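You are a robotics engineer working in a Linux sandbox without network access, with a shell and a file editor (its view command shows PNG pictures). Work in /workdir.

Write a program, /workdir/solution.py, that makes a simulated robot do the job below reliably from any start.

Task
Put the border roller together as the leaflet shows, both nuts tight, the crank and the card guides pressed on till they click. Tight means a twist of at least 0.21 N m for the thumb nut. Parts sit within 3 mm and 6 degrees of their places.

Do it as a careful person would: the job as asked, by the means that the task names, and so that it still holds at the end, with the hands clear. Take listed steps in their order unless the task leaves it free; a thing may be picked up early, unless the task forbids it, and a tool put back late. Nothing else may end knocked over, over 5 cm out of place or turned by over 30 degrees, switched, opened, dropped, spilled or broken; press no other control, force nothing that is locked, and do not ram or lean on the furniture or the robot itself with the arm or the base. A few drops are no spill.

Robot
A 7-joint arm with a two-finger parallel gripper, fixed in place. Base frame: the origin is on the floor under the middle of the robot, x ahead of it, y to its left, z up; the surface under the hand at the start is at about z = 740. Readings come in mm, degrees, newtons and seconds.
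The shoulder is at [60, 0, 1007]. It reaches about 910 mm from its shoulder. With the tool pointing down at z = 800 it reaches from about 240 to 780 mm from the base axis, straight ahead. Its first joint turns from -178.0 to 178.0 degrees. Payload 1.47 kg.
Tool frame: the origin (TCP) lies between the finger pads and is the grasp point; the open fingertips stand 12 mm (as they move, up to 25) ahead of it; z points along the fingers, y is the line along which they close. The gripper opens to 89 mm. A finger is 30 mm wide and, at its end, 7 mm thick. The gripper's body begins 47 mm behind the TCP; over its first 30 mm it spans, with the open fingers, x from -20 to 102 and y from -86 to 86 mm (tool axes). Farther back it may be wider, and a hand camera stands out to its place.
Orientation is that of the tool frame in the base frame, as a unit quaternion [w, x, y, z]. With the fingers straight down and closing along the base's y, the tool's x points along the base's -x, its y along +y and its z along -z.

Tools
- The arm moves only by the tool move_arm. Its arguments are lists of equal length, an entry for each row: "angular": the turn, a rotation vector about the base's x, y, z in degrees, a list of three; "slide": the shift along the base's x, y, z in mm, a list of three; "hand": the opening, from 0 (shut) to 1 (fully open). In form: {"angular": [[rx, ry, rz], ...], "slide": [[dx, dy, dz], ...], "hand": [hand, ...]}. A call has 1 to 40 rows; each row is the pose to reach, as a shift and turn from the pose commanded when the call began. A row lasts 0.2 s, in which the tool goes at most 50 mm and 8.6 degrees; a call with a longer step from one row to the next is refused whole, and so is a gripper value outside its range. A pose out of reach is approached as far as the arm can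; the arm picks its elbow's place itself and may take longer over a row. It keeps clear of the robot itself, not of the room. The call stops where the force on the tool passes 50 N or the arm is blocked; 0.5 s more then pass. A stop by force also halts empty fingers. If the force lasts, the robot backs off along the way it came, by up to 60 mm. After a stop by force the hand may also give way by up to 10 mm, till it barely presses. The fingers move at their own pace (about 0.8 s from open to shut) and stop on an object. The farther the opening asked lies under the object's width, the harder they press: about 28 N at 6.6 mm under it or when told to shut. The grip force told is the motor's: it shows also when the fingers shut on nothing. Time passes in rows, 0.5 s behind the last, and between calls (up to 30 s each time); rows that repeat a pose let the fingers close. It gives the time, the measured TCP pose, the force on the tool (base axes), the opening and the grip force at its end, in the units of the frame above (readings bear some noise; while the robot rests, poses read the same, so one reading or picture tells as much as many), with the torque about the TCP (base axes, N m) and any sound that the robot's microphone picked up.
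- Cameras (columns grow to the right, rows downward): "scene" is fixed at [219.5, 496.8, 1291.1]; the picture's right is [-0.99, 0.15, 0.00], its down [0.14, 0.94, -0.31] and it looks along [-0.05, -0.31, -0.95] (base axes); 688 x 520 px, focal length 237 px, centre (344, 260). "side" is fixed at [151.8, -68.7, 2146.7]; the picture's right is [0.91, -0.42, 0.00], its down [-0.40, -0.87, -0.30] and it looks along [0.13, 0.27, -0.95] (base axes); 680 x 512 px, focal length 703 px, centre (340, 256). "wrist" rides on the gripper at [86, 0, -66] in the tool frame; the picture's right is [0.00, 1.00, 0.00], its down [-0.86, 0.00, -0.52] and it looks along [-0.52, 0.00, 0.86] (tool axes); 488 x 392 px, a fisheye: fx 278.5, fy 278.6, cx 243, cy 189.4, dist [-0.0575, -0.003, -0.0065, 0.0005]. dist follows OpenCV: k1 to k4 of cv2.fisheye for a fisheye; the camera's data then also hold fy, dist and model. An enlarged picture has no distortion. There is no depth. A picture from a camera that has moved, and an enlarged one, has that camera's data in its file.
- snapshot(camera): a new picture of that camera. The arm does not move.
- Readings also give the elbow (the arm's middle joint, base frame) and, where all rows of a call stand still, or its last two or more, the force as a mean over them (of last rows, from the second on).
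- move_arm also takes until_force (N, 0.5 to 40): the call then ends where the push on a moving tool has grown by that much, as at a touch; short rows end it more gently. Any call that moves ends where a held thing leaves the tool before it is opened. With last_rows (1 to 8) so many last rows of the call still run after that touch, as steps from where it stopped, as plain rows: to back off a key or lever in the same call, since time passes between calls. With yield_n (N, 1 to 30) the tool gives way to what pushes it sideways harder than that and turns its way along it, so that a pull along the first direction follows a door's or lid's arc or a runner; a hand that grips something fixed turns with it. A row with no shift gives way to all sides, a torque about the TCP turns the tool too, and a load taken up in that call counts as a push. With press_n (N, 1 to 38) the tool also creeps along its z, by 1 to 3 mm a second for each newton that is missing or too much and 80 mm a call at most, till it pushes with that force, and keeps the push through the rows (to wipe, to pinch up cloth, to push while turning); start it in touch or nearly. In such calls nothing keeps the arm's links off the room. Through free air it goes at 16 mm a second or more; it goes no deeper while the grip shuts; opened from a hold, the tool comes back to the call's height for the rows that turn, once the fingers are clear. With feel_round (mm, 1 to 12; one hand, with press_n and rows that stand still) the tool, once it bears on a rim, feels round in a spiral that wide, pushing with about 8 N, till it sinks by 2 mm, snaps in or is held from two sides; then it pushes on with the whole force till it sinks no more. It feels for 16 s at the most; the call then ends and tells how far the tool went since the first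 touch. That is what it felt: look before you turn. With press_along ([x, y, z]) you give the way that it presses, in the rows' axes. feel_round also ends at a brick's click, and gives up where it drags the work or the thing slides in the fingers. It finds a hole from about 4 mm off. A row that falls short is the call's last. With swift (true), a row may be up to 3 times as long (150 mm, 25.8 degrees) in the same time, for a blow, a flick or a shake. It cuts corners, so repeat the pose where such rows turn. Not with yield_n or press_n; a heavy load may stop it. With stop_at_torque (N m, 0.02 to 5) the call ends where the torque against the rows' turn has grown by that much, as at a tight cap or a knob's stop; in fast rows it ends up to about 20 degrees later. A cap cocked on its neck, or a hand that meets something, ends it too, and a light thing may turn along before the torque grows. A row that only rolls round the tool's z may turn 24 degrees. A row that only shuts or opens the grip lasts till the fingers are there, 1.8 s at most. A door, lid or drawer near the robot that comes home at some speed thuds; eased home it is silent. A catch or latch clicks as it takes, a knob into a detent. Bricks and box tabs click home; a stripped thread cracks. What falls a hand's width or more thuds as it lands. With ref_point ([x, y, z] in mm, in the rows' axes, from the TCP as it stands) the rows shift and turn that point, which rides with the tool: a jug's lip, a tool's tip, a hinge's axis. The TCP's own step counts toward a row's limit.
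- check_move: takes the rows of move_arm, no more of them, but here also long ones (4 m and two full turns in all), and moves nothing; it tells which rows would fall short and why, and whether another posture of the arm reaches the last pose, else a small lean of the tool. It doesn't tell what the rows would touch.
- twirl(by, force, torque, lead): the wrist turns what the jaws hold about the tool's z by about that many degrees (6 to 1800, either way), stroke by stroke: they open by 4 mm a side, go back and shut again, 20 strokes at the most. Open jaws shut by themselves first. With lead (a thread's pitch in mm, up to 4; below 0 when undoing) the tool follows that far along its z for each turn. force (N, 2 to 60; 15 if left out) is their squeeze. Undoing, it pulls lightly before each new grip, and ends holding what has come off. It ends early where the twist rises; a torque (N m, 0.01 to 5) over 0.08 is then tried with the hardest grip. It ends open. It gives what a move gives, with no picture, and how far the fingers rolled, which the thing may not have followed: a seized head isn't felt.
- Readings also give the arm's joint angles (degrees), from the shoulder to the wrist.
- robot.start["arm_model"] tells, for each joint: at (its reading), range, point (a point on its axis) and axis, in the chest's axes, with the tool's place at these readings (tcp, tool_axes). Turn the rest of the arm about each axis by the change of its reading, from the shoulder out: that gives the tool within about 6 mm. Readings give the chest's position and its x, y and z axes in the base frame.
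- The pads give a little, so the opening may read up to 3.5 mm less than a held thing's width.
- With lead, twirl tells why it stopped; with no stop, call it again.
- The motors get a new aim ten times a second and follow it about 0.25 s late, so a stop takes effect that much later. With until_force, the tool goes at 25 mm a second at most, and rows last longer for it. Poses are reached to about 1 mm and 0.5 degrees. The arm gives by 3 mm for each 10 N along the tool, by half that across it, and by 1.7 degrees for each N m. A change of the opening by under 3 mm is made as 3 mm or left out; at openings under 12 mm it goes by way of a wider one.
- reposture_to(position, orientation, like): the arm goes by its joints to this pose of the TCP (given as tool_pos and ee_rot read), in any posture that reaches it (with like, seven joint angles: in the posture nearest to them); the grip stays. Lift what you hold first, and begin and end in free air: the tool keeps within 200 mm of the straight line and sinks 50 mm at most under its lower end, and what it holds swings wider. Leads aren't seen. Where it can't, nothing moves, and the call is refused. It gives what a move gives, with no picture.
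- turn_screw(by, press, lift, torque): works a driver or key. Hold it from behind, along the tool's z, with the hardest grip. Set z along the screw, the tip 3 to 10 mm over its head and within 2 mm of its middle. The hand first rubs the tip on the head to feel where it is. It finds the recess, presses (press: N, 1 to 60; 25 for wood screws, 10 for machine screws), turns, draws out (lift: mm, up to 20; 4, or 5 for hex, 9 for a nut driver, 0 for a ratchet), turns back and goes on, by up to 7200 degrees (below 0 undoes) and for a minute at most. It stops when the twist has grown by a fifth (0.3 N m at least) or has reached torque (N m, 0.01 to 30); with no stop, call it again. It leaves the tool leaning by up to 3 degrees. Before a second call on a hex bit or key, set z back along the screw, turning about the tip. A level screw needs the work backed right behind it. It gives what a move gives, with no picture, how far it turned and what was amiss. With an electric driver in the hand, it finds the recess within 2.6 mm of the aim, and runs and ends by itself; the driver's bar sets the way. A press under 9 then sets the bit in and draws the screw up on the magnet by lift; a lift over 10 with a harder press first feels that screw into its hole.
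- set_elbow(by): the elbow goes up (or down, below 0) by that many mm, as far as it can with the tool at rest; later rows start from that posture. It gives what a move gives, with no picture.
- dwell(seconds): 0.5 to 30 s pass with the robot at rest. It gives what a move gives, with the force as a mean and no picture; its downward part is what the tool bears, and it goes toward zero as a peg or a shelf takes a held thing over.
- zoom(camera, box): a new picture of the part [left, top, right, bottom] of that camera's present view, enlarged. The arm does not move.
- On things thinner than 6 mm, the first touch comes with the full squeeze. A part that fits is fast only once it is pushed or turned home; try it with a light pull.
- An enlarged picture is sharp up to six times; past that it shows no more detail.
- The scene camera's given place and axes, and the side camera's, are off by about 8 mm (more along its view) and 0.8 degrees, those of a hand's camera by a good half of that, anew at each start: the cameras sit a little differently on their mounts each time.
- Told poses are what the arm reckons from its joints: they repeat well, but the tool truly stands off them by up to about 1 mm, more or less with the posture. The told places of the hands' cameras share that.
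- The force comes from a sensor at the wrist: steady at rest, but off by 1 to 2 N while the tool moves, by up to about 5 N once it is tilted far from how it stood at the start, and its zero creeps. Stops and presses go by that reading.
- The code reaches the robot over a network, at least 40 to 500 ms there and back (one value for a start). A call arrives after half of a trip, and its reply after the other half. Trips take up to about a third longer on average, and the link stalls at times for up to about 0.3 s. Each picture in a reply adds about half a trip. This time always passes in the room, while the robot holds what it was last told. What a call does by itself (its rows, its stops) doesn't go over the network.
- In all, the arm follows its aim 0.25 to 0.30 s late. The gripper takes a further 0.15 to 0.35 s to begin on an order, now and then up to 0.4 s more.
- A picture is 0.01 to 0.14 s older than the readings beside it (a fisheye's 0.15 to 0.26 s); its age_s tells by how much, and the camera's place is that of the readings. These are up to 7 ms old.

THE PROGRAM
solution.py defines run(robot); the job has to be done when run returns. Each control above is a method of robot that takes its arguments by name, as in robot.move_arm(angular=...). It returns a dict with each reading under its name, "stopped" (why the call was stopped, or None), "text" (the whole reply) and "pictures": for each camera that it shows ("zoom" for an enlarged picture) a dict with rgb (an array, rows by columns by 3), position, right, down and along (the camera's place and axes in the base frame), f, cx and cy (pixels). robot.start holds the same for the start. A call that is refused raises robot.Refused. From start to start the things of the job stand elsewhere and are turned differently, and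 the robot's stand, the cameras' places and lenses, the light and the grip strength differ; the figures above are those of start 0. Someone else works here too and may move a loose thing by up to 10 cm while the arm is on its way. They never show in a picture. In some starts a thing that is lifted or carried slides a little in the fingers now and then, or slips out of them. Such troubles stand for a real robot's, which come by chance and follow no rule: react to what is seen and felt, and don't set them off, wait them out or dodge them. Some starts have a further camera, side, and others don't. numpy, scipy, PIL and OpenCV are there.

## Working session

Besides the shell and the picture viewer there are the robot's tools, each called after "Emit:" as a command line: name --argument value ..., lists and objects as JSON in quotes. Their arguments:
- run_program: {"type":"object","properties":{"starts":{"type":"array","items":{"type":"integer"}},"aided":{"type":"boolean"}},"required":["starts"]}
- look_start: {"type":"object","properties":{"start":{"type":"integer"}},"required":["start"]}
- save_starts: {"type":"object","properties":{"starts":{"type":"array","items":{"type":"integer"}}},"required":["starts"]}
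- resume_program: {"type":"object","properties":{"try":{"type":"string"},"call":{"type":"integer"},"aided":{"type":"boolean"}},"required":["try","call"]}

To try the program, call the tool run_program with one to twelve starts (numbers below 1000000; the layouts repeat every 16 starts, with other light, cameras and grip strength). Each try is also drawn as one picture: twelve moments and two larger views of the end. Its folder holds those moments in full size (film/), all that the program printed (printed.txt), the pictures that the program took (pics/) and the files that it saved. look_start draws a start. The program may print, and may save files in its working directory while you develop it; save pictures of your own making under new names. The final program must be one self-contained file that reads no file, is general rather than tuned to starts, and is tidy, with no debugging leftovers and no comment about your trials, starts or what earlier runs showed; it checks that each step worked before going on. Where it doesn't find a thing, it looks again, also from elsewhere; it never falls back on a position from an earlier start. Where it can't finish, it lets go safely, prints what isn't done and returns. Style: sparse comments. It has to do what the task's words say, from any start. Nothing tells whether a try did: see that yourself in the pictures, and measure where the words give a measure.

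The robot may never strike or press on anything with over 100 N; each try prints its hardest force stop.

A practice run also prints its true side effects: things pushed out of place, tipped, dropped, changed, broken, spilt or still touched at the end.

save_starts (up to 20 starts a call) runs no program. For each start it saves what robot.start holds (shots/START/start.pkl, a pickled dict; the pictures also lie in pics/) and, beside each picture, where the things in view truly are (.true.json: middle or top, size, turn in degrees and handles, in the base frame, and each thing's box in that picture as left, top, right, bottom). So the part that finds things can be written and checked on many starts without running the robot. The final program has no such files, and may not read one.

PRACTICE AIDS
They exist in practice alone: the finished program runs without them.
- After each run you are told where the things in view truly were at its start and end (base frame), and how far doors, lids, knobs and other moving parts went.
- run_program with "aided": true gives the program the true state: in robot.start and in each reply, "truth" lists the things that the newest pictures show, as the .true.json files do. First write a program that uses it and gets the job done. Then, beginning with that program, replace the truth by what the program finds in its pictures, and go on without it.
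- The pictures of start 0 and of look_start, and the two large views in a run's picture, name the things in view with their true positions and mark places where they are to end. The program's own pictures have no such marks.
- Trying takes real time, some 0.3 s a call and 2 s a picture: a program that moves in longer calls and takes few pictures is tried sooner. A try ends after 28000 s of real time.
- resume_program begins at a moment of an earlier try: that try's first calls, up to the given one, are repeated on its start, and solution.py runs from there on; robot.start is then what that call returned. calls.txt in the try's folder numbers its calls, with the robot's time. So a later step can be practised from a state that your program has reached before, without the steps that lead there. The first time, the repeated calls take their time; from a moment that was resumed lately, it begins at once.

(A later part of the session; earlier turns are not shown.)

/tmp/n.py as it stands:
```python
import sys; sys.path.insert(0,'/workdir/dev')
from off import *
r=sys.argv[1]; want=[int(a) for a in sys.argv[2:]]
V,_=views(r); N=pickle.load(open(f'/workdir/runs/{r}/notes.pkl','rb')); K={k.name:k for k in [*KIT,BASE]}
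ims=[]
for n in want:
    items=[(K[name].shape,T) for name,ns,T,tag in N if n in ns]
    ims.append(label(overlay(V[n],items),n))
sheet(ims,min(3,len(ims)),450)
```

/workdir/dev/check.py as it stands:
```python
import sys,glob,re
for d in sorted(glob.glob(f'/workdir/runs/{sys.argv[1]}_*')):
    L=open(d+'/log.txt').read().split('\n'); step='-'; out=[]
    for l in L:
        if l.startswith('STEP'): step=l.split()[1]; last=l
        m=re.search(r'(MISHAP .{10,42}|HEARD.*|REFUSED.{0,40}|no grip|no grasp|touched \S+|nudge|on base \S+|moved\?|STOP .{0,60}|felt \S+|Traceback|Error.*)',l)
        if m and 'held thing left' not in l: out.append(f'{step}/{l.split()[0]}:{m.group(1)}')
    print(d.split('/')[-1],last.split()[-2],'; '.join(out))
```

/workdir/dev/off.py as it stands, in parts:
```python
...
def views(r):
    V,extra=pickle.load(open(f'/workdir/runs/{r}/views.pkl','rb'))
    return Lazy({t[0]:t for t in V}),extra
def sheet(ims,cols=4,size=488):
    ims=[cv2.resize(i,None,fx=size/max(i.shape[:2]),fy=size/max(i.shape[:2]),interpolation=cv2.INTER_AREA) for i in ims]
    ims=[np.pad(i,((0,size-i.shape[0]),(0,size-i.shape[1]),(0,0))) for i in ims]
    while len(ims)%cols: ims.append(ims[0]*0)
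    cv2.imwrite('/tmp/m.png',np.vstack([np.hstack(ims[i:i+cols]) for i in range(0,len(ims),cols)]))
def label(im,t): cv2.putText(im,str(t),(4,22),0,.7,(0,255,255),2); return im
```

Emit:
run_program --starts '[96,97,98,99,100,101,102,103,104,105,106,107]'

```text
start 96: the program ran to its end; ended at 1325 s after 656 calls; force stops 0; side effects: none; picture: runs/029_start96/film.png
truly, at the start (base frame, mm): roller base middle [359.0, 303.0, 798.0], turned 52.0 degrees; bearing block middle [354.0, 506.0, 759.0], turned -23.0 degrees; bearing block middle [87.0, 451.0, 759.0], turned 80.0 degrees; bearing block middle [59.0, 399.0, 759.0], turned -124.0 degrees; bearing block middle [27.0, 495.0, 759.0], turned -95.0 degrees; pressure pad middle [178.0, 303.0, 750.0], turned 30.0 degrees; pressure pad middle [563.0, -14.0, 750.0], turned -49.0 degrees; plain roller middle [497.0, 129.0, 766.0], turned 45.0 degrees; dotted roller middle [546.0, 166.0, 766.0], turned 45.0 degrees; feed table middle [255.0, 418.0, 766.0], turned 140.0 degrees; exit table middle [112.0, 562.0, 766.0], turned 89.0 degrees; top bridge middle [243.0, 648.0, 752.0], turned 54.0 degrees; card guide middle [154.0, 358.0, 753.0], turned 138.0 degrees; card guide middle [486.0, 332.0, 753.0], turned -136.0 degrees; thumb nut middle [463.0, -35.0, 755.0], turned 153.0 degrees; thumb nut middle [480.0, 32.0, 755.0], turned 71.0 degrees
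truly, at the end (base frame, mm): roller base middle [359.0, 304.0, 798.0], turned 52.0 degrees; bearing block middle [325.0, 261.0, 804.0], turned 52.0 degrees; bearing block middle [393.0, 347.0, 777.0], turned 51.0 degrees; bearing block middle [325.0, 260.0, 777.0], turned -129.0 degrees; bearing block middle [394.0, 347.0, 804.0], turned -129.0 degrees; pressure pad middle [325.0, 260.0, 821.0], turned -129.0 degrees; pressure pad middle [393.0, 347.0, 821.0], turned 52.0 degrees; plain roller middle [359.0, 303.0, 785.0], turned 142.0 degrees; dotted roller middle [364.0, 310.0, 811.0], turned -38.0 degrees; feed table middle [401.0, 270.0, 777.0], turned -128.0 degrees; exit table middle [317.0, 337.0, 777.0], turned 52.0 degrees; top bridge middle [360.0, 304.0, 831.0], turned 52.0 degrees; card guide middle [416.0, 289.0, 803.0], turned 63.0 degrees; card guide middle [387.0, 252.0, 803.0], turned 43.0 degrees; thumb nut middle [338.0, 250.0, 846.0], turned -118.0 degrees; thumb nut middle [380.0, 357.0, 846.0], turned 172.0 degrees
DONE

start 97: the program ran to its end; ended at 1385 s after 577 calls; force stops 0; side effects: none; picture: runs/029_start97/film.png
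truly, at the start (base frame, mm): roller base middle [376.0, 348.0, 798.0], turned -45.0 degrees; bearing block middle [271.0, 442.0, 759.0], turned -80.0 degrees; bearing block middle [140.0, 609.0, 759.0], turned 59.0 degrees; bearing block middle [67.0, 413.0, 759.0], turned -156.0 degrees; bearing block middle [190.0, 421.0, 759.0], turned -128.0 degrees; pressure pad middle [314.0, 168.0, 750.0], turned -69.0 degrees; pressure pad middle [492.0, 78.0, 750.0], turned 138.0 degrees; plain roller middle [520.0, 138.0, 766.0], turned 45.0 degrees; dotted roller middle [568.0, 175.0, 766.0], turned 45.0 degrees; feed table middle [253.0, 269.0, 766.0], turned 107.0 degrees; exit table middle [53.0, 552.0, 763.0], turned 135.0 degrees; top bridge middle [259.0, 606.0, 752.0], turned -28.0 degrees; card guide middle [611.0, 306.0, 753.0], turned 123.0 degrees; card guide middle [367.0, 467.0, 753.0], turned -69.0 degrees; thumb nut middle [465.0, 21.0, 755.0], turned 161.0 degrees; thumb nut middle [588.0, -19.0, 749.0], turned 74.0 degrees
truly, at the end (base frame, mm): roller base middle [376.0, 348.0, 798.0], turned -45.0 degrees; bearing block middle [338.0, 387.0, 777.0], turned 135.0 degrees; bearing block middle [415.0, 309.0, 804.0], turned 135.0 degrees; bearing block middle [338.0, 388.0, 804.0], turned 135.0 degrees; bearing block middle [415.0, 309.0, 777.0], turned -45.0 degrees; pressure pad middle [414.0, 309.0, 821.0], turned -46.0 degrees; pressure pad middle [338.0, 387.0, 821.0], turned -45.0 degrees; plain roller middle [376.0, 349.0, 785.0], turned 45.0 degrees; dotted roller middle [382.0, 343.0, 811.0], turned 45.0 degrees; feed table middle [338.0, 310.0, 777.0], turned 135.0 degrees; exit table middle [415.0, 386.0, 777.0], turned -45.0 degrees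; top bridge middle [377.0, 348.0, 831.0], turned -45.0 degrees; card guide middle [355.0, 293.0, 803.0], turned 43.0 degrees; card guide middle [321.0, 328.0, 803.0], turned 26.0 degrees; thumb nut middle [427.0, 321.0, 846.0], turned -153.0 degrees; thumb nut middle [325.0, 375.0, 846.0], turned 17.0 degrees
DONE

start 98: the program ran to its end; ended at 1156 s after 551 calls; force stops 0; side effects: none; picture: runs/029_start98/film.png
truly, at the start (base frame, mm): roller base middle [433.0, 336.0, 798.0], turned 134.0 degrees; bearing block middle [397.0, 525.0, 759.0], turned -98.0 degrees; bearing block middle [72.0, 589.0, 758.0], turned 70.0 degrees; bearing block middle [125.0, 426.0, 759.0], turned 148.0 degrees; bearing block middle [116.0, 519.0, 759.0], turned 35.0 degrees; pressure pad middle [415.0, 166.0, 750.0], turned -50.0 degrees; pressure pad middle [692.0, 112.0, 750.0], turned -79.0 degrees; plain roller middle [544.0, 156.0, 766.0], turned 46.0 degrees; dotted roller middle [592.0, 193.0, 766.0], turned 46.0 degrees; feed table middle [245.0, 380.0, 766.0], turned 135.0 degrees; exit table middle [237.0, 533.0, 766.0], turned -29.0 degrees; top bridge middle [278.0, 656.0, 752.0], turned -97.0 degrees; card guide middle [321.0, 363.0, 753.0], turned 112.0 degrees; card guide middle [367.0, 570.0, 753.0], turned -13.0 degrees; thumb nut middle [711.0, 248.0, 755.0], turned -38.0 degrees; thumb nut middle [566.0, -17.0, 755.0], turned -34.0 degrees
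truly, at the end (base frame, mm): roller base middle [433.0, 336.0, 798.0], turned 133.0 degrees; bearing block middle [395.0, 376.0, 777.0], turned 133.0 degrees; bearing block middle [395.0, 376.0, 804.0], turned -47.0 degrees; bearing block middle [471.0, 296.0, 777.0], turned -47.0 degrees; bearing block middle [471.0, 296.0, 804.0], turned -47.0 degrees; pressure pad middle [471.0, 296.0, 821.0], turned -47.0 degrees; pressure pad middle [395.0, 376.0, 821.0], turned 134.0 degrees; plain roller middle [433.0, 336.0, 785.0], turned -136.0 degrees; dotted roller middle [428.0, 341.0, 811.0], turned 43.0 degrees; feed table middle [472.0, 373.0, 777.0], turned 133.0 degrees; exit table middle [394.0, 299.0, 777.0], turned -47.0 degrees; top bridge middle [433.0, 336.0, 831.0], turned -47.0 degrees; card guide middle [455.0, 391.0, 803.0], turned 46.0 degrees; card guide middle [488.0, 356.0, 803.0], turned 20.0 degrees; thumb nut middle [383.0, 364.0, 846.0], turned 109.0 degrees; thumb nut middle [483.0, 308.0, 846.0], turned -14.0 degrees
DONE

start 99: the program ran to its end; ended at 1535 s after 656 calls; force stops 0; side effects: none; picture: runs/029_start99/film.png
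truly, at the start (base frame, mm): roller base middle [399.0, 380.0, 798.0], turned -47.0 degrees; bearing block middle [476.0, 271.0, 759.0], turned -150.0 degrees; bearing block middle [235.0, 682.0, 759.0], turned -85.0 degrees; bearing block middle [42.0, 541.0, 759.0], turned 104.0 degrees; bearing block middle [221.0, 597.0, 759.0], turned 176.0 degrees; pressure pad middle [339.0, 214.0, 750.0], turned -15.0 degrees; pressure pad middle [526.0, -13.0, 750.0], turned -178.0 degrees; plain roller middle [534.0, 165.0, 766.0], turned 43.0 degrees; dotted roller middle [584.0, 199.0, 766.0], turned 43.0 degrees; feed table middle [269.0, 478.0, 766.0], turned -47.0 degrees; exit table middle [137.0, 640.0, 763.0], turned 126.0 degrees; top bridge middle [331.0, 566.0, 752.0], turned -122.0 degrees; card guide middle [385.0, 517.0, 753.0], turned -5.0 degrees; card guide middle [606.0, 340.0, 753.0], turned 151.0 degrees; thumb nut middle [701.0, 165.0, 755.0], turned -46.0 degrees; thumb nut middle [665.0, 211.0, 755.0], turned 132.0 degrees
truly, at the end (base frame, mm): roller base middle [399.0, 380.0, 798.0], turned -47.0 degrees; bearing block middle [436.0, 339.0, 804.0], turned -48.0 degrees; bearing block middle [362.0, 420.0, 804.0], turned 133.0 degrees; bearing block middle [436.0, 340.0, 777.0], turned 133.0 degrees; bearing block middle [362.0, 421.0, 777.0], turned 133.0 degrees; pressure pad middle [362.0, 421.0, 821.0], turned 132.0 degrees; pressure pad middle [437.0, 340.0, 821.0], turned 133.0 degrees; plain roller middle [399.0, 381.0, 785.0], turned 43.0 degrees; dotted roller middle [404.0, 374.0, 811.0], turned -137.0 degrees; feed table middle [360.0, 344.0, 777.0], turned 133.0 degrees; exit table middle [438.0, 417.0, 777.0], turned -47.0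 degrees; top bridge middle [399.0, 381.0, 831.0], turned 133.0 degrees; card guide middle [376.0, 326.0, 803.0], turned -93.0 degrees; card guide middle [343.0, 361.0, 803.0], turned 1.0 degrees; thumb nut middle [449.0, 351.0, 846.0], turned 46.0 degrees; thumb nut middle [349.0, 409.0, 846.0], turned 152.0 degrees
DONE

start 100: the program ran to its end; ended at 1842 s after 798 calls; force stops 0; side effects: none; picture: runs/029_start100/film.png
truly, at the start (base frame, mm): roller base middle [514.0, 330.0, 798.0], turned -47.0 degrees; bearing block middle [498.0, 165.0, 759.0], turned -134.0 degrees; bearing block middle [218.0, 554.0, 759.0], turned -145.0 degrees; bearing block middle [269.0, 433.0, 759.0], turned 113.0 degrees; bearing block middle [187.0, 483.0, 759.0], turned 57.0 degrees; pressure pad middle [711.0, 307.0, 750.0], turned 18.0 degrees; pressure pad middle [607.0, 60.0, 750.0], turned -173.0 degrees; plain roller middle [651.0, 116.0, 766.0], turned 43.0 degrees; dotted roller middle [701.0, 151.0, 766.0], turned 43.0 degrees; feed table middle [404.0, 410.0, 766.0], turned -146.0 degrees; exit table middle [341.0, 487.0, 766.0], turned 66.0 degrees; top bridge middle [431.0, 621.0, 752.0], turned -143.0 degrees; card guide middle [516.0, 467.0, 753.0], turned -73.0 degrees; card guide middle [452.0, 216.0, 753.0], turned 141.0 degrees; thumb nut middle [828.0, 183.0, 755.0], turned 64.0 degrees; thumb nut middle [627.0, -3.0, 755.0], turned -104.0 degrees
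truly, at the end (base frame, mm): roller base middle [514.0, 330.0, 798.0], turned -47.0 degrees; bearing block middle [552.0, 291.0, 777.0], turned -47.0 degrees; bearing block middle [477.0, 371.0, 804.0], turned 133.0 degrees; bearing block middle [552.0, 290.0, 804.0], turned 133.0 degrees; bearing block middle [477.0, 371.0, 777.0], turned 133.0 degrees; pressure pad middle [552.0, 291.0, 821.0], turned 133.0 degrees; pressure pad middle [477.0, 370.0, 821.0], turned 133.0 degrees; plain roller middle [515.0, 331.0, 785.0], turned -137.0 degrees; dotted roller middle [520.0, 325.0, 811.0], turned -137.0 degrees; feed table middle [475.0, 294.0, 777.0], turned -47.0 degrees; exit table middle [554.0, 367.0, 777.0], turned 133.0 degrees; top bridge middle [514.0, 330.0, 831.0], turned -47.0 degrees; card guide middle [459.0, 311.0, 803.0], turned -173.0 degrees; card guide middle [491.0, 276.0, 803.0], turned 26.0 degrees; thumb nut middle [464.0, 359.0, 846.0], turned 66.0 degrees; thumb nut middle [564.0, 302.0, 846.0], turned 151.0 degrees
DONE

start 101: the program ran to its end; ended at 1275 s after 558 calls; force stops 0; side effects: none; picture: runs/029_start101/film.png
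truly, at the start (base frame, mm): roller base middle [472.0, 302.0, 798.0], turned -44.0 degrees; bearing block middle [530.0, 193.0, 759.0], turned 161.0 degrees; bearing block middle [205.0, 363.0, 759.0], turned -54.0 degrees; bearing block middle [388.0, 596.0, 759.0], turned 79.0 degrees; bearing block middle [195.0, 452.0, 759.0], turned -165.0 degrees; pressure pad middle [533.0, 104.0, 750.0], turned -168.0 degrees; pressure pad middle [747.0, 129.0, 750.0], turned 53.0 degrees; plain roller middle [620.0, 95.0, 766.0], turned 46.0 degrees; dotted roller middle [667.0, 132.0, 766.0], turned 46.0 degrees; feed table middle [393.0, 446.0, 766.0], turned -128.0 degrees; exit table middle [79.0, 458.0, 763.0], turned 59.0 degrees; top bridge middle [189.0, 550.0, 752.0], turned -42.0 degrees; card guide middle [305.0, 279.0, 753.0], turned 11.0 degrees; card guide middle [467.0, 484.0, 753.0], turned -132.0 degrees; thumb nut middle [551.0, 9.0, 755.0], turned -38.0 degrees; thumb nut middle [672.0, -61.0, 755.0], turned 147.0 degrees
truly, at the end (base frame, mm): roller base middle [473.0, 302.0, 798.0], turned -44.0 degrees; bearing block middle [434.0, 341.0, 777.0], turned 136.0 degrees; bearing block middle [512.0, 264.0, 777.0], turned -44.0 degrees; bearing block middle [512.0, 264.0, 804.0], turned 136.0 degrees; bearing block middle [433.0, 340.0, 804.0], turned -45.0 degrees; pressure pad middle [433.0, 340.0, 821.0], turned 135.0 degrees; pressure pad middle [512.0, 264.0, 821.0], turned 136.0 degrees; plain roller middle [473.0, 303.0, 785.0], turned -134.0 degrees; dotted roller middle [478.0, 297.0, 811.0], turned -134.0 degrees; feed table middle [435.0, 264.0, 777.0], turned 136.0 degrees; exit table middle [511.0, 341.0, 777.0], turned -44.0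 degrees; top bridge middle [473.0, 302.0, 831.0], turned 136.0 degrees; card guide middle [418.0, 280.0, 803.0], turned 4.0 degrees; card guide middle [452.0, 247.0, 803.0], turned 26.0 degrees; thumb nut middle [524.0, 276.0, 846.0], turned -96.0 degrees; thumb nut middle [421.0, 328.0, 846.0], turned -132.0 degrees
DONE

start 102: the program ran to its end; ended at 1339 s after 541 calls; force stops 0; side effects: none; picture: runs/029_start102/film.png
truly, at the start (base frame, mm): roller base middle [408.0, -111.0, 798.0], turned -24.0 degrees; bearing block middle [348.0, 86.0, 759.0], turned -9.0 degrees; bearing block middle [435.0, 179.0, 759.0], turned 67.0 degrees; bearing block middle [274.0, 167.0, 759.0], turned -63.0 degrees; bearing block middle [347.0, 164.0, 759.0], turned -169.0 degrees; pressure pad middle [371.0, 21.0, 750.0], turned 95.0 degrees; pressure pad middle [425.0, -439.0, 750.0], turned -83.0 degrees; plain roller middle [392.0, -322.0, 766.0], turned 1.0 degrees; dotted roller middle [452.0, -330.0, 766.0], turned 1.0 degrees; feed table middle [436.0, 78.0, 766.0], turned -87.0 degrees; exit table middle [399.0, 283.0, 766.0], turned -20.0 degrees; top bridge middle [511.0, 170.0, 752.0], turned 84.0 degrees; card guide middle [582.0, -140.0, 753.0], turned 9.0 degrees; card guide middle [517.0, 38.0, 753.0], turned 17.0 degrees; thumb nut middle [307.0, -298.0, 755.0], turned -172.0 degrees; thumb nut middle [479.0, -465.0, 755.0], turned -90.0 degrees
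truly, at the end (base frame, mm): roller base middle [408.0, -111.0, 798.0], turned -24.0 degrees; bearing block middle [358.0, -88.0, 777.0], turned 156.0 degrees; bearing block middle [358.0, -88.0, 804.0], turned -24.0 degrees; bearing block middle [458.0, -134.0, 804.0], turned -25.0 degrees; bearing block middle [458.0, -133.0, 777.0], turned 156.0 degrees; pressure pad middle [358.0, -88.0, 821.0], turned -25.0 degrees; pressure pad middle [458.0, -134.0, 821.0], turned -24.0 degrees; plain roller middle [408.0, -111.0, 785.0], turned -114.0 degrees; dotted roller middle [415.0, -114.0, 811.0], turned -115.0 degrees; feed table middle [386.0, -160.0, 777.0], turned -24.0 degrees; exit table middle [430.0, -61.0, 777.0], turned 156.0 degrees; top bridge middle [408.0, -111.0, 831.0], turned -24.0 degrees; card guide middle [364.0, -150.0, 803.0], turned -35.0 degrees; card guide middle [408.0, -170.0, 803.0], turned -37.0 degrees; thumb nut middle [465.0, -118.0, 846.0], turned 96.0 degrees; thumb nut middle [351.0, -104.0, 846.0], turned 31.0 degrees
DONE

start 103: the program ran to its end; ended at 1253 s after 566 calls; force stops 0; side effects: none; picture: runs/029_start103/film.png
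truly, at the start (base frame, mm): roller base middle [434.0, 183.0, 798.0], turned 9.0 degrees; bearing block middle [270.0, 246.0, 759.0], turned -45.0 degrees; bearing block middle [388.0, 397.0, 759.0], turned 23.0 degrees; bearing block middle [244.0, 378.0, 759.0], turned -138.0 degrees; bearing block middle [129.0, 365.0, 759.0], turned -125.0 degrees; pressure pad middle [517.0, 39.0, 750.0], turned 84.0 degrees; pressure pad middle [771.0, 55.0, 750.0], turned 156.0 degrees; plain roller middle [615.0, 26.0, 766.0], turned 45.0 degrees; dotted roller middle [663.0, 63.0, 766.0], turned 45.0 degrees; feed table middle [333.0, 325.0, 766.0], turned -45.0 degrees; exit table middle [145.0, 457.0, 763.0], turned 7.0 degrees; top bridge middle [290.0, 517.0, 752.0], turned 65.0 degrees; card guide middle [686.0, 225.0, 753.0], turned -148.0 degrees; card guide middle [540.0, 273.0, 753.0], turned -3.0 degrees; thumb nut middle [614.0, -164.0, 755.0], turned 103.0 degrees; thumb nut middle [672.0, -122.0, 755.0], turned 123.0 degrees
truly, at the end (base frame, mm): roller base middle [434.0, 183.0, 798.0], turned 9.0 degrees; bearing block middle [489.0, 192.0, 804.0], turned -171.0 degrees; bearing block middle [489.0, 191.0, 777.0], turned 9.0 degrees; bearing block middle [380.0, 174.0, 777.0], turned -170.0 degrees; bearing block middle [380.0, 174.0, 804.0], turned -171.0 degrees; pressure pad middle [379.0, 173.0, 821.0], turned -171.0 degrees; pressure pad middle [489.0, 191.0, 821.0], turned -170.0 degrees; plain roller middle [434.0, 183.0, 785.0], turned -81.0 degrees; dotted roller middle [442.0, 184.0, 811.0], turned -81.0 degrees; feed table middle [443.0, 130.0, 777.0], turned -171.0 degrees; exit table middle [425.0, 236.0, 777.0], turned -171.0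 degrees; top bridge middle [434.0, 183.0, 831.0], turned 9.0 degrees; card guide middle [467.0, 133.0, 803.0], turned -5.0 degrees; card guide middle [419.0, 126.0, 803.0], turned -100.0 degrees; thumb nut middle [486.0, 208.0, 846.0], turned -55.0 degrees; thumb nut middle [382.0, 157.0, 846.0], turned 29.0 degrees
DONE

start 104: the program ran to its end; ended at 1441 s after 670 calls; force stops 0; side effects: none; picture: runs/029_start104/film.png
truly, at the start (base frame, mm): roller base middle [506.0, 274.0, 798.0], turned -43.0 degrees; bearing block middle [404.0, 160.0, 759.0], turned -43.0 degrees; bearing block middle [122.0, 393.0, 759.0], turned -61.0 degrees; bearing block middle [326.0, 564.0, 759.0], turned 72.0 degrees; bearing block middle [206.0, 305.0, 759.0], turned 44.0 degrees; pressure pad middle [555.0, 90.0, 750.0], turned 41.0 degrees; pressure pad middle [742.0, -25.0, 750.0], turned -167.0 degrees; plain roller middle [657.0, 70.0, 766.0], turned 47.0 degrees; dotted roller middle [705.0, 108.0, 766.0], turned 47.0 degrees; feed table middle [352.0, 228.0, 766.0], turned -32.0 degrees; exit table middle [227.0, 393.0, 766.0], turned 70.0 degrees; top bridge middle [397.0, 486.0, 752.0], turned -43.0 degrees; card guide middle [486.0, 145.0, 753.0], turned 110.0 degrees; card guide middle [399.0, 383.0, 753.0], turned 126.0 degrees; thumb nut middle [674.0, -93.0, 755.0], turned 72.0 degrees; thumb nut middle [823.0, 141.0, 755.0], turned 106.0 degrees
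truly, at the end (base frame, mm): roller base middle [506.0, 274.0, 798.0], turned -43.0 degrees; bearing block middle [466.0, 312.0, 804.0], turned -43.0 degrees; bearing block middle [546.0, 237.0, 804.0], turned -43.0 degrees; bearing block middle [547.0, 237.0, 777.0], turned -43.0 degrees; bearing block middle [466.0, 313.0, 777.0], turned 137.0 degrees; pressure pad middle [546.0, 237.0, 821.0], turned 137.0 degrees; pressure pad middle [467.0, 312.0, 821.0], turned 137.0 degrees; plain roller middle [506.0, 275.0, 785.0], turned -133.0 degrees; dotted roller middle [512.0, 269.0, 811.0], turned -133.0 degrees; feed table middle [470.0, 235.0, 777.0], turned -43.0 degrees; exit table middle [543.0, 314.0, 777.0], turned 137.0 degrees; top bridge middle [506.0, 275.0, 831.0], turned 137.0 degrees; card guide middle [452.0, 251.0, 803.0], turned 28.0 degrees; card guide middle [487.0, 219.0, 803.0], turned 28.0 degrees; thumb nut middle [558.0, 249.0, 846.0], turned 161.0 degrees; thumb nut middle [454.0, 300.0, 846.0], turned -48.0 degrees
DONE

start 105: the program ran to its end; ended at 1469 s after 723 calls; force stops 0; side effects: none; picture: runs/029_start105/film.png
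truly, at the start (base frame, mm): roller base middle [430.0, 327.0, 798.0], turned -46.0 degrees; bearing block middle [243.0, 286.0, 759.0], turned -98.0 degrees; bearing block middle [145.0, 448.0, 759.0], turned 111.0 degrees; bearing block middle [193.0, 612.0, 759.0], turned -89.0 degrees; bearing block middle [75.0, 431.0, 759.0], turned 70.0 degrees; pressure pad middle [402.0, 121.0, 750.0], turned -83.0 degrees; pressure pad middle [628.0, 8.0, 750.0], turned -152.0 degrees; plain roller middle [570.0, 115.0, 766.0], turned 44.0 degrees; dotted roller middle [619.0, 150.0, 766.0], turned 44.0 degrees; feed table middle [320.0, 222.0, 766.0], turned 137.0 degrees; exit table middle [128.0, 554.0, 763.0], turned 160.0 degrees; top bridge middle [255.0, 411.0, 752.0], turned -13.0 degrees; card guide middle [649.0, 318.0, 753.0], turned -49.0 degrees; card guide middle [640.0, 264.0, 753.0], turned 58.0 degrees; thumb nut middle [570.0, 37.0, 755.0], turned -2.0 degrees; thumb nut middle [743.0, 114.0, 755.0], turned 107.0 degrees
truly, at the end (base frame, mm): roller base middle [430.0, 327.0, 798.0], turned -46.0 degrees; bearing block middle [468.0, 288.0, 777.0], turned -46.0 degrees; bearing block middle [468.0, 287.0, 804.0], turned -47.0 degrees; bearing block middle [392.0, 367.0, 804.0], turned -46.0 degrees; bearing block middle [392.0, 367.0, 777.0], turned -46.0 degrees; pressure pad middle [392.0, 366.0, 821.0], turned -46.0 degrees; pressure pad middle [468.0, 287.0, 821.0], turned -47.0 degrees; plain roller middle [430.0, 327.0, 785.0], turned 44.0 degrees; dotted roller middle [435.0, 321.0, 811.0], turned -136.0 degrees; feed table middle [391.0, 290.0, 777.0], turned -46.0 degrees; exit table middle [469.0, 364.0, 777.0], turned -46.0 degrees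; top bridge middle [430.0, 327.0, 831.0], turned 134.0 degrees; card guide middle [375.0, 308.0, 803.0], turned 36.0 degrees; card guide middle [408.0, 273.0, 803.0], turned 42.0 degrees; thumb nut middle [380.0, 355.0, 846.0], turned -56.0 degrees; thumb nut middle [480.0, 299.0, 846.0], turned 118.0 degrees
DONE

start 106: the program ran to its end; ended at 1365 s after 667 calls; force stops 0; side effects: none; picture: runs/029_start106/film.png
truly, at the start (base frame, mm): roller base middle [451.0, 383.0, 798.0], turned -46.0 degrees; bearing block middle [407.0, 243.0, 759.0], turned -166.0 degrees; bearing block middle [164.0, 434.0, 759.0], turned -28.0 degrees; bearing block middle [220.0, 666.0, 759.0], turned -20.0 degrees; bearing block middle [115.0, 538.0, 759.0], turned 32.0 degrees; pressure pad middle [290.0, 349.0, 750.0], turned -151.0 degrees; pressure pad middle [655.0, 13.0, 747.0], turned -48.0 degrees; plain roller middle [593.0, 172.0, 766.0], turned 44.0 degrees; dotted roller middle [642.0, 208.0, 766.0], turned 44.0 degrees; feed table middle [343.0, 465.0, 766.0], turned 76.0 degrees; exit table middle [298.0, 545.0, 766.0], turned -125.0 degrees; top bridge middle [369.0, 697.0, 752.0], turned -63.0 degrees; card guide middle [543.0, 333.0, 753.0], turned 142.0 degrees; card guide middle [459.0, 525.0, 753.0], turned -61.0 degrees; thumb nut middle [579.0, 1.0, 755.0], turned -46.0 degrees; thumb nut middle [754.0, 222.0, 755.0], turned -50.0 degrees
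truly, at the end (base frame, mm): roller base middle [451.0, 383.0, 798.0], turned -46.0 degrees; bearing block middle [413.0, 422.0, 777.0], turned -45.0 degrees; bearing block middle [490.0, 344.0, 777.0], turned 135.0 degrees; bearing block middle [413.0, 422.0, 804.0], turned 135.0 degrees; pressure pad middle [412.0, 422.0, 821.0], turned -45.0 degrees; pressure pad middle [490.0, 343.0, 821.0], turned -46.0 degrees; plain roller middle [452.0, 383.0, 785.0], turned -135.0 degrees; dotted roller middle [457.0, 377.0, 811.0], turned -135.0 degrees; feed table middle [413.0, 345.0, 777.0], turned 134.0 degrees; exit table middle [490.0, 420.0, 777.0], turned 134.0 degrees; top bridge middle [452.0, 383.0, 831.0], turned 134.0 degrees; card guide middle [396.0, 362.0, 803.0], turned -177.0 degrees; card guide middle [429.0, 328.0, 803.0], turned 24.0 degrees; thumb nut middle [401.0, 410.0, 846.0], turned -2.0 degrees; thumb nut middle [502.0, 355.0, 846.0], turned -129.0 degrees; roller crank middle [516.0, 316.0, 791.0], turned -136.0 degrees
DONE

start 107: the program ran to its end; ended at 1721 s after 755 calls; force stops 0; side effects: none; picture: runs/029_start107/film.png
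truly, at the start (base frame, mm): roller base middle [437.0, 256.0, 798.0], turned 139.0 degrees; bearing block middle [423.0, 401.0, 759.0], turned 166.0 degrees; bearing block middle [162.0, 555.0, 759.0], turned 120.0 degrees; bearing block middle [123.0, 472.0, 759.0], turned -4.0 degrees; bearing block middle [292.0, 466.0, 759.0], turned 128.0 degrees; pressure pad middle [516.0, 185.0, 750.0], turned 153.0 degrees; pressure pad middle [761.0, 174.0, 750.0], turned 60.0 degrees; plain roller middle [585.0, 111.0, 766.0], turned 45.0 degrees; dotted roller middle [633.0, 147.0, 766.0], turned 45.0 degrees; feed table middle [336.0, 356.0, 766.0], turned 20.0 degrees; exit table middle [239.0, 502.0, 766.0], turned 72.0 degrees; top bridge middle [340.0, 537.0, 752.0], turned -45.0 degrees; card guide middle [330.0, 438.0, 753.0], turned 28.0 degrees; card guide middle [555.0, 311.0, 753.0], turned -132.0 degrees; thumb nut middle [653.0, 14.0, 755.0], turned 160.0 degrees; thumb nut middle [536.0, -26.0, 755.0], turned 132.0 degrees
truly, at the end (base frame, mm): roller base middle [442.0, 251.0, 798.0], turned 139.0 degrees; bearing block middle [484.0, 215.0, 777.0], turned 139.0 degrees; bearing block middle [400.0, 288.0, 804.0], turned -41.0 degrees; bearing block middle [401.0, 287.0, 777.0], turned -41.0 degrees; bearing block middle [484.0, 215.0, 804.0], turned 139.0 degrees; pressure pad middle [400.0, 287.0, 821.0], turned 139.0 degrees; pressure pad middle [484.0, 215.0, 821.0], turned -41.0 degrees; plain roller middle [442.0, 252.0, 785.0], turned -131.0 degrees; dotted roller middle [437.0, 256.0, 811.0], turned -131.0 degrees; feed table middle [478.0, 292.0, 777.0], turned -41.0 degrees; exit table middle [406.0, 211.0, 777.0], turned -41.0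 degrees; top bridge middle [442.0, 251.0, 831.0], turned 139.0 degrees; card guide middle [496.0, 276.0, 803.0], turned 9.0 degrees; card guide middle [459.0, 308.0, 803.0], turned 50.0 degrees; thumb nut middle [494.0, 228.0, 846.0], turned 99.0 degrees; thumb nut middle [389.0, 275.0, 846.0], turned -174.0 degrees
FAILED 15 Stuck('no crank is to be had')
```

```bash
cd /workdir/dev; python3 check.py 029; sed -n '/STEP 15/,$p' ../runs/029_start107/log.txt | cut -c1-180 | head -60
```

```text
029_start100 707 1/79:moved?; 4/192:felt 1.28; 8/340:HEARD thud; 8/340:MISHAP the part slipped out of the fingers 28 ['m; 8/358:HEARD thud; 8/358:MISHAP the part slipped out of the fingers 28 ['m; 8/397:moved?; 8/406:moved?; 10/501:HEARD thud; 10/501:MISHAP the part slipped out of the fingers 18 ['m; 10/524:MISHAP the part slipped out of the fingers 31 ['m; 10/564:felt -0.02; 15/742:MISHAP the part slipped out of the fingers 28 ['m; 15/795:felt 0.89
029_start101 531 10/415:felt -0.34; 11/444:felt -0.36
029_start102 515 10/406:felt -0.43; 11/429:felt -1.79
029_start103 536 6/257:MISHAP the card guide sits badly in the fingers 1; 7/333:felt 0.66; 10/412:felt -0.01
029_start104 620 4/183:felt 0.69; 14/547:on base 0.63; 15/667:felt 0.39
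029_start105 695 1/113:HEARD thud; 1/113:MISHAP the part slipped out of the fingers 18 ['m; 1/147:felt 6.14; 3/201:felt 0.85; 5/241:moved?; 6/356:MISHAP the card guide sits badly in the fingers 1; 11/529:HEARD thud; 11/529:MISHAP the part slipped out of the fingers 18 ['m; 11/602:felt 0.07; 15/720:felt -0.11
029_start106 642 0/73:felt 2.09; 3/162:felt 1.13; 8/370:HEARD thud; 8/370:MISHAP the part slipped out of the fingers 18 ['m
029_start107 497 0/68:felt 1.4; 3/154:felt 0.52; 15/512:MISHAP the part slipped out of the fingers 28 ['m; 15/544:felt 13.85; 15/548:MISHAP the base is not where it was 13 ['mount', ; 15/575:MISHAP the base is not where it was 13 ['mount', ; 15/603:HEARD thud; 15/603:MISHAP the part slipped out of the fingers 18 ['m; 15/752:no grasp; 15/754:no grasp; 15/Traceback:Traceback
029_start96 633 0/73:felt 5.57; 1/87:moved?; 10/485:felt -0.37
029_start97 546 4/172:felt -0.21; 11/457:felt 0.79; 13/512:felt -1.01; 15/574:felt -1.05
029_start98 524 11/437:felt 1.85
029_start99 631 6/262:MISHAP the card guide sits badly in the fingers 1; 13/533:MISHAP the part slipped out of the fingers 28 ['m; 14/585:HEARD thud; 14/585:MISHAP the part slipped out of the fingers 18 ['m; 15/653:felt 0.47
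STEP 15 crank 497 67
   502 examine crank [0.95, 0.95] (0, 0.00016887461435271067) [700.78 230.04 755.18]
   507 take True lean 0 0.98 [-0.37 -0.08  0.94 -0.02  0.23  0.12] [700.48 230.32 756.  ]
   511 gripped 58.1 [ 0.23  0.19  0.3   0.03 -0.07 -0.08]
   512 STOP move_arm stopped in row 7: the held thing left the tool; the commanded pose is now the measured one [700.3, 231.6, 806.7] 38.8
   512 MISHAP the part slipped out of the fingers 28 ['mount', 'fetch', 'take', 'go', 'line', 'rows', 'call']
   518 base 0.95 [ 0.39 -0.02  0.01 -0.   -0.   -0.02]
   525 examine crank [0.95, 0.52] (0, 0.00017413215327718464) [687.16 242.32 755.18]
   530 take True lean 0 0.97 [-0.32 -0.12  0.66  0.07 -0.01  0.06] [686.9  242.56 755.86]
   533 gripped 58.1 [-0.06 -0.23  0.74 -0.02  0.11 -0.01]
   539 held [-1.01  0.61 -0.45  0.   -0.04  0.1 ] 0.68 [ 0.01  0.96 -2.15  0.02 -0.8  -0.01]
   540 base 0.99 [-0.19  0.59 -0.   -0.    0.   -0.13]
   541 play 0.53 [-0.75 -0.28  0.03 -0.   -0.01 -0.02]
   542 hover 0 [-0.    0.13  0.05 -0.06 -0.05  0.15]
   543 seat 15.14 [-0.7 -1.1 -0.4] []
   544 felt 13.85 [-6.6  2.5 -1.2] the tool went since the first touch: [2.0, 0.6, -0.5] {'the tool went since the first touch': [2.0, 0.6, -0.5]}
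   545 on 13.41
   547 held [ 0.24 -0.83 -0.22  0.   -0.01 -0.08] 0.53 [ 4.78  0.19 -2.35 -0.07 12.46  0.17]
   548 base 0.43 [-0.16 -1.   -0.    0.    0.    0.04]
   548 MISHAP the base is not where it was 13 ['mount', 'seat', 'line_up']
   553 base 0.67 [ 3.41 -1.01 -0.01  0.   -0.   -0.06]
   555 held [ 0.12  0.12  0.06  0.   -0.02  0.04] 0.43 [-2.33 -0.33  2.06 -0.01 -4.   -0.05]
   558 laid 3.06
   563 examine crank [0.96, 0.97] (0, 0.0001773055804160498) [527.99  42.98 755.18]
   566 take True lean 0 0.98 [-0.09  0.04  0.   -0.    0.   -0.19] [527.96  42.93 755.18]
   568 gripped 58.1 [-0.63 -0.29  0.83  0.09  0.    0.21]
   574 held [-0.79 -0.25 -0.57 -0.05 -0.26  0.43] 0.97 [-0.32 -0.21 -0.89 -0.25 -1.09  0.15]
   575 base 0.34 [ 1.01  0.58  0.   -0.   -0.   -0.22]
   575 MISHAP the base is not where it was 13 ['mount', 'seat', 'line_up']
   580 base 0.64 [-0.18  0.24 -0.01  0.   -0.    0.  ]
   584 held [-0.18  0.2  -0.19  0.   -0.06  0.17] 0.55 [ 0.18  0.34 -2.34 -0.1  -4.87  0.79]
   587 laid 3.19
   594 examine crank [0.95, 0.43] (0, 0.0001965423279911785) [527.69  44.18 755.18]
   597 take True lean 0 0.98 [ 0.09 -0.07  0.    0.   -0.    0.03] [527.59  44.14 755.18]
   600 gripped 58.1 [-0.66  0.1   0.23 -0.07  0.14  0.2 ]
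   603 STOP reposture_to the held thing left the tool; the commanded pose is now the measured one [476.1, 173.6, 908.0] 44.8
   603 HEARD thud
   603 MISHAP the part slipped out of the fingers 18 ['mount', 'bring', 'travel', 'swing_to', 'call']
   608 base 0.65 [ 0.54 -0.33 -0.01  0.   -0.   -0.03]
   648 examine crank [0.28] (0, 8.144481502960801e-06) [113.49 791.57 755.17]
   655 examine crank [0.34] (0, 26.517481821394064) [428.61 179.35 749.53]
   663 examine crank [0.29] (0, 0.0) [497.53 224.65 749.17]
   704 examine crank [0.39] (0, 10.955680743802318) [557.27 162.86 754.07]
   710 examine crank [0.55] (1, 8.537736462515939e-07) [512.46 272.04 749.17]
   716 examine crank [0.22] (0, 24.087298439518406) [467.6  207.24 755.37]
   736 examine crank [0.18] (0, 7.824964720612764e-06) [553.39 152.62 755.17]
   752 examine crank [0.7] (1, 2.9575586669421963e-06) [511.01 269.54 749.17]
   752 no grasp
   754 examine crank [0.68] (1, 21.899759339979145) [510.61 270.49 749.38]
   754 no grasp
Traceback (most recent call last):
  File "solution.py", line 2103, in run
    j.do(step)
    ~~~~^^^^^^
  File "solution.py", line 1989, in do
    self.mount(step)
    ~~~~~~~~~~^^^^^^
  File "solution.py", line 1927, in mount
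    self.fetch(kind, [self.place_for(step, *grip)[1] for grip in kind.grips])
    ~~~~~~~~~~^^^^^^^^^^^^^^^^^^^^^^^^^^^^^^^^^^^^^^^^^^^^^^^^^^^^^^^^^^^^^^^
```

View /workdir/runs/029_start107/film.png

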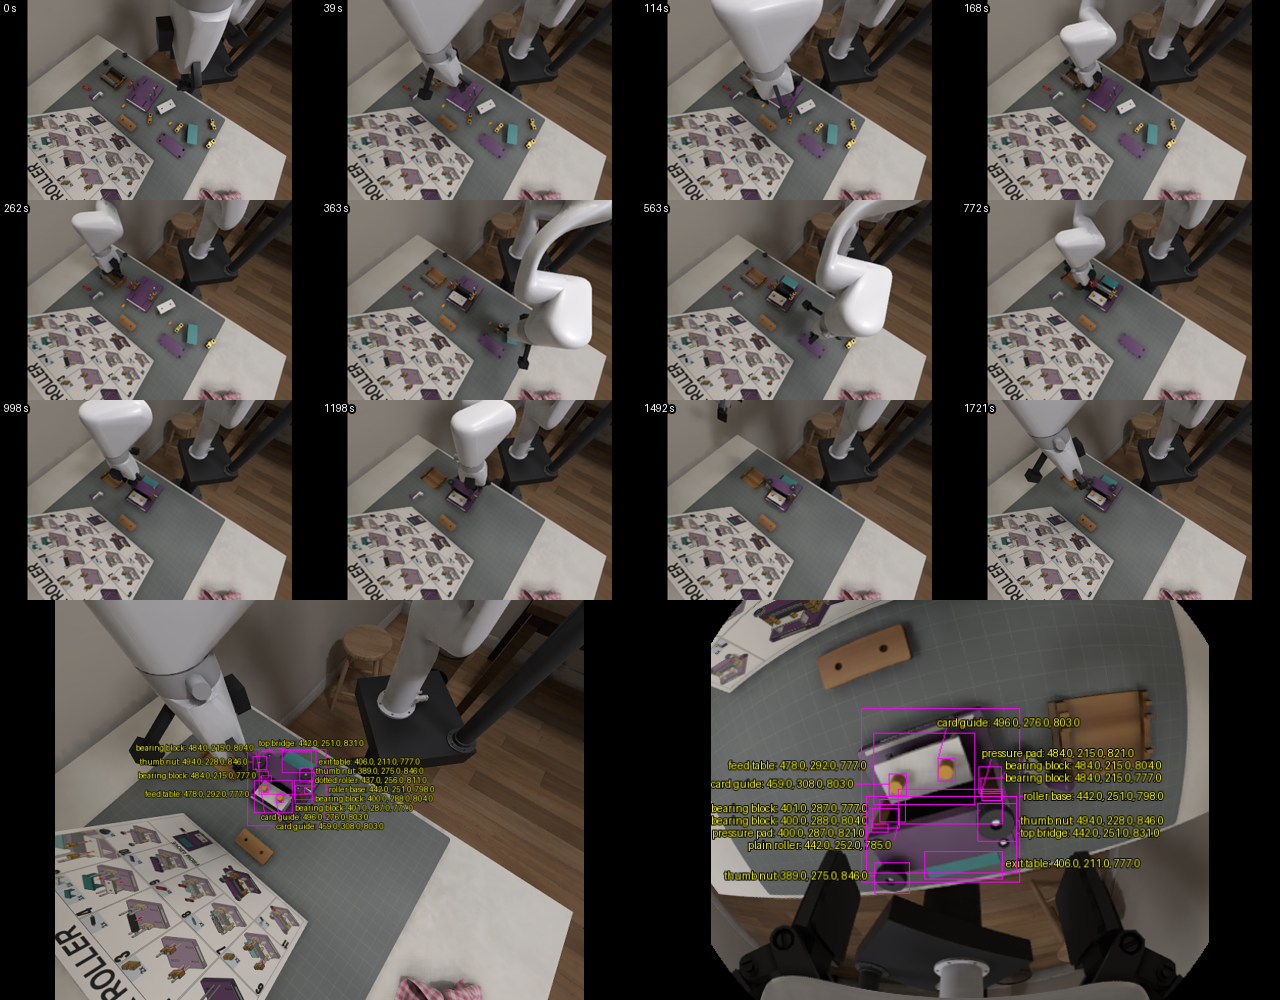

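```bash
cd /workdir/dev; rm -f /tmp/m.png; OMP_NUM_THREADS=1 python3 /tmp/n.py 029_start107 539 540 541 547 548 575; cp /tmp/m.png /tmp/m1.png; cat > /tmp/a.py <<'E'
import sys; sys.path.insert(0,'/workdir/dev')
from plan import *
V,_=views('029_start107')
ns=[n for n in V.keys() if 604<n<650]; print(ns)
sheet([label((255*(V[n].rgb[...,::-1]/255.)**.7).astype(np.uint8).copy(),n) for n in ns[:6]],3,500)
E
OMP_NUM_THREADS=1 python3 /tmp/a.py
```

```text
[608, 610, 613, 617, 620, 623, 626, 629, 631, 635, 639, 642, 645, 648]
```

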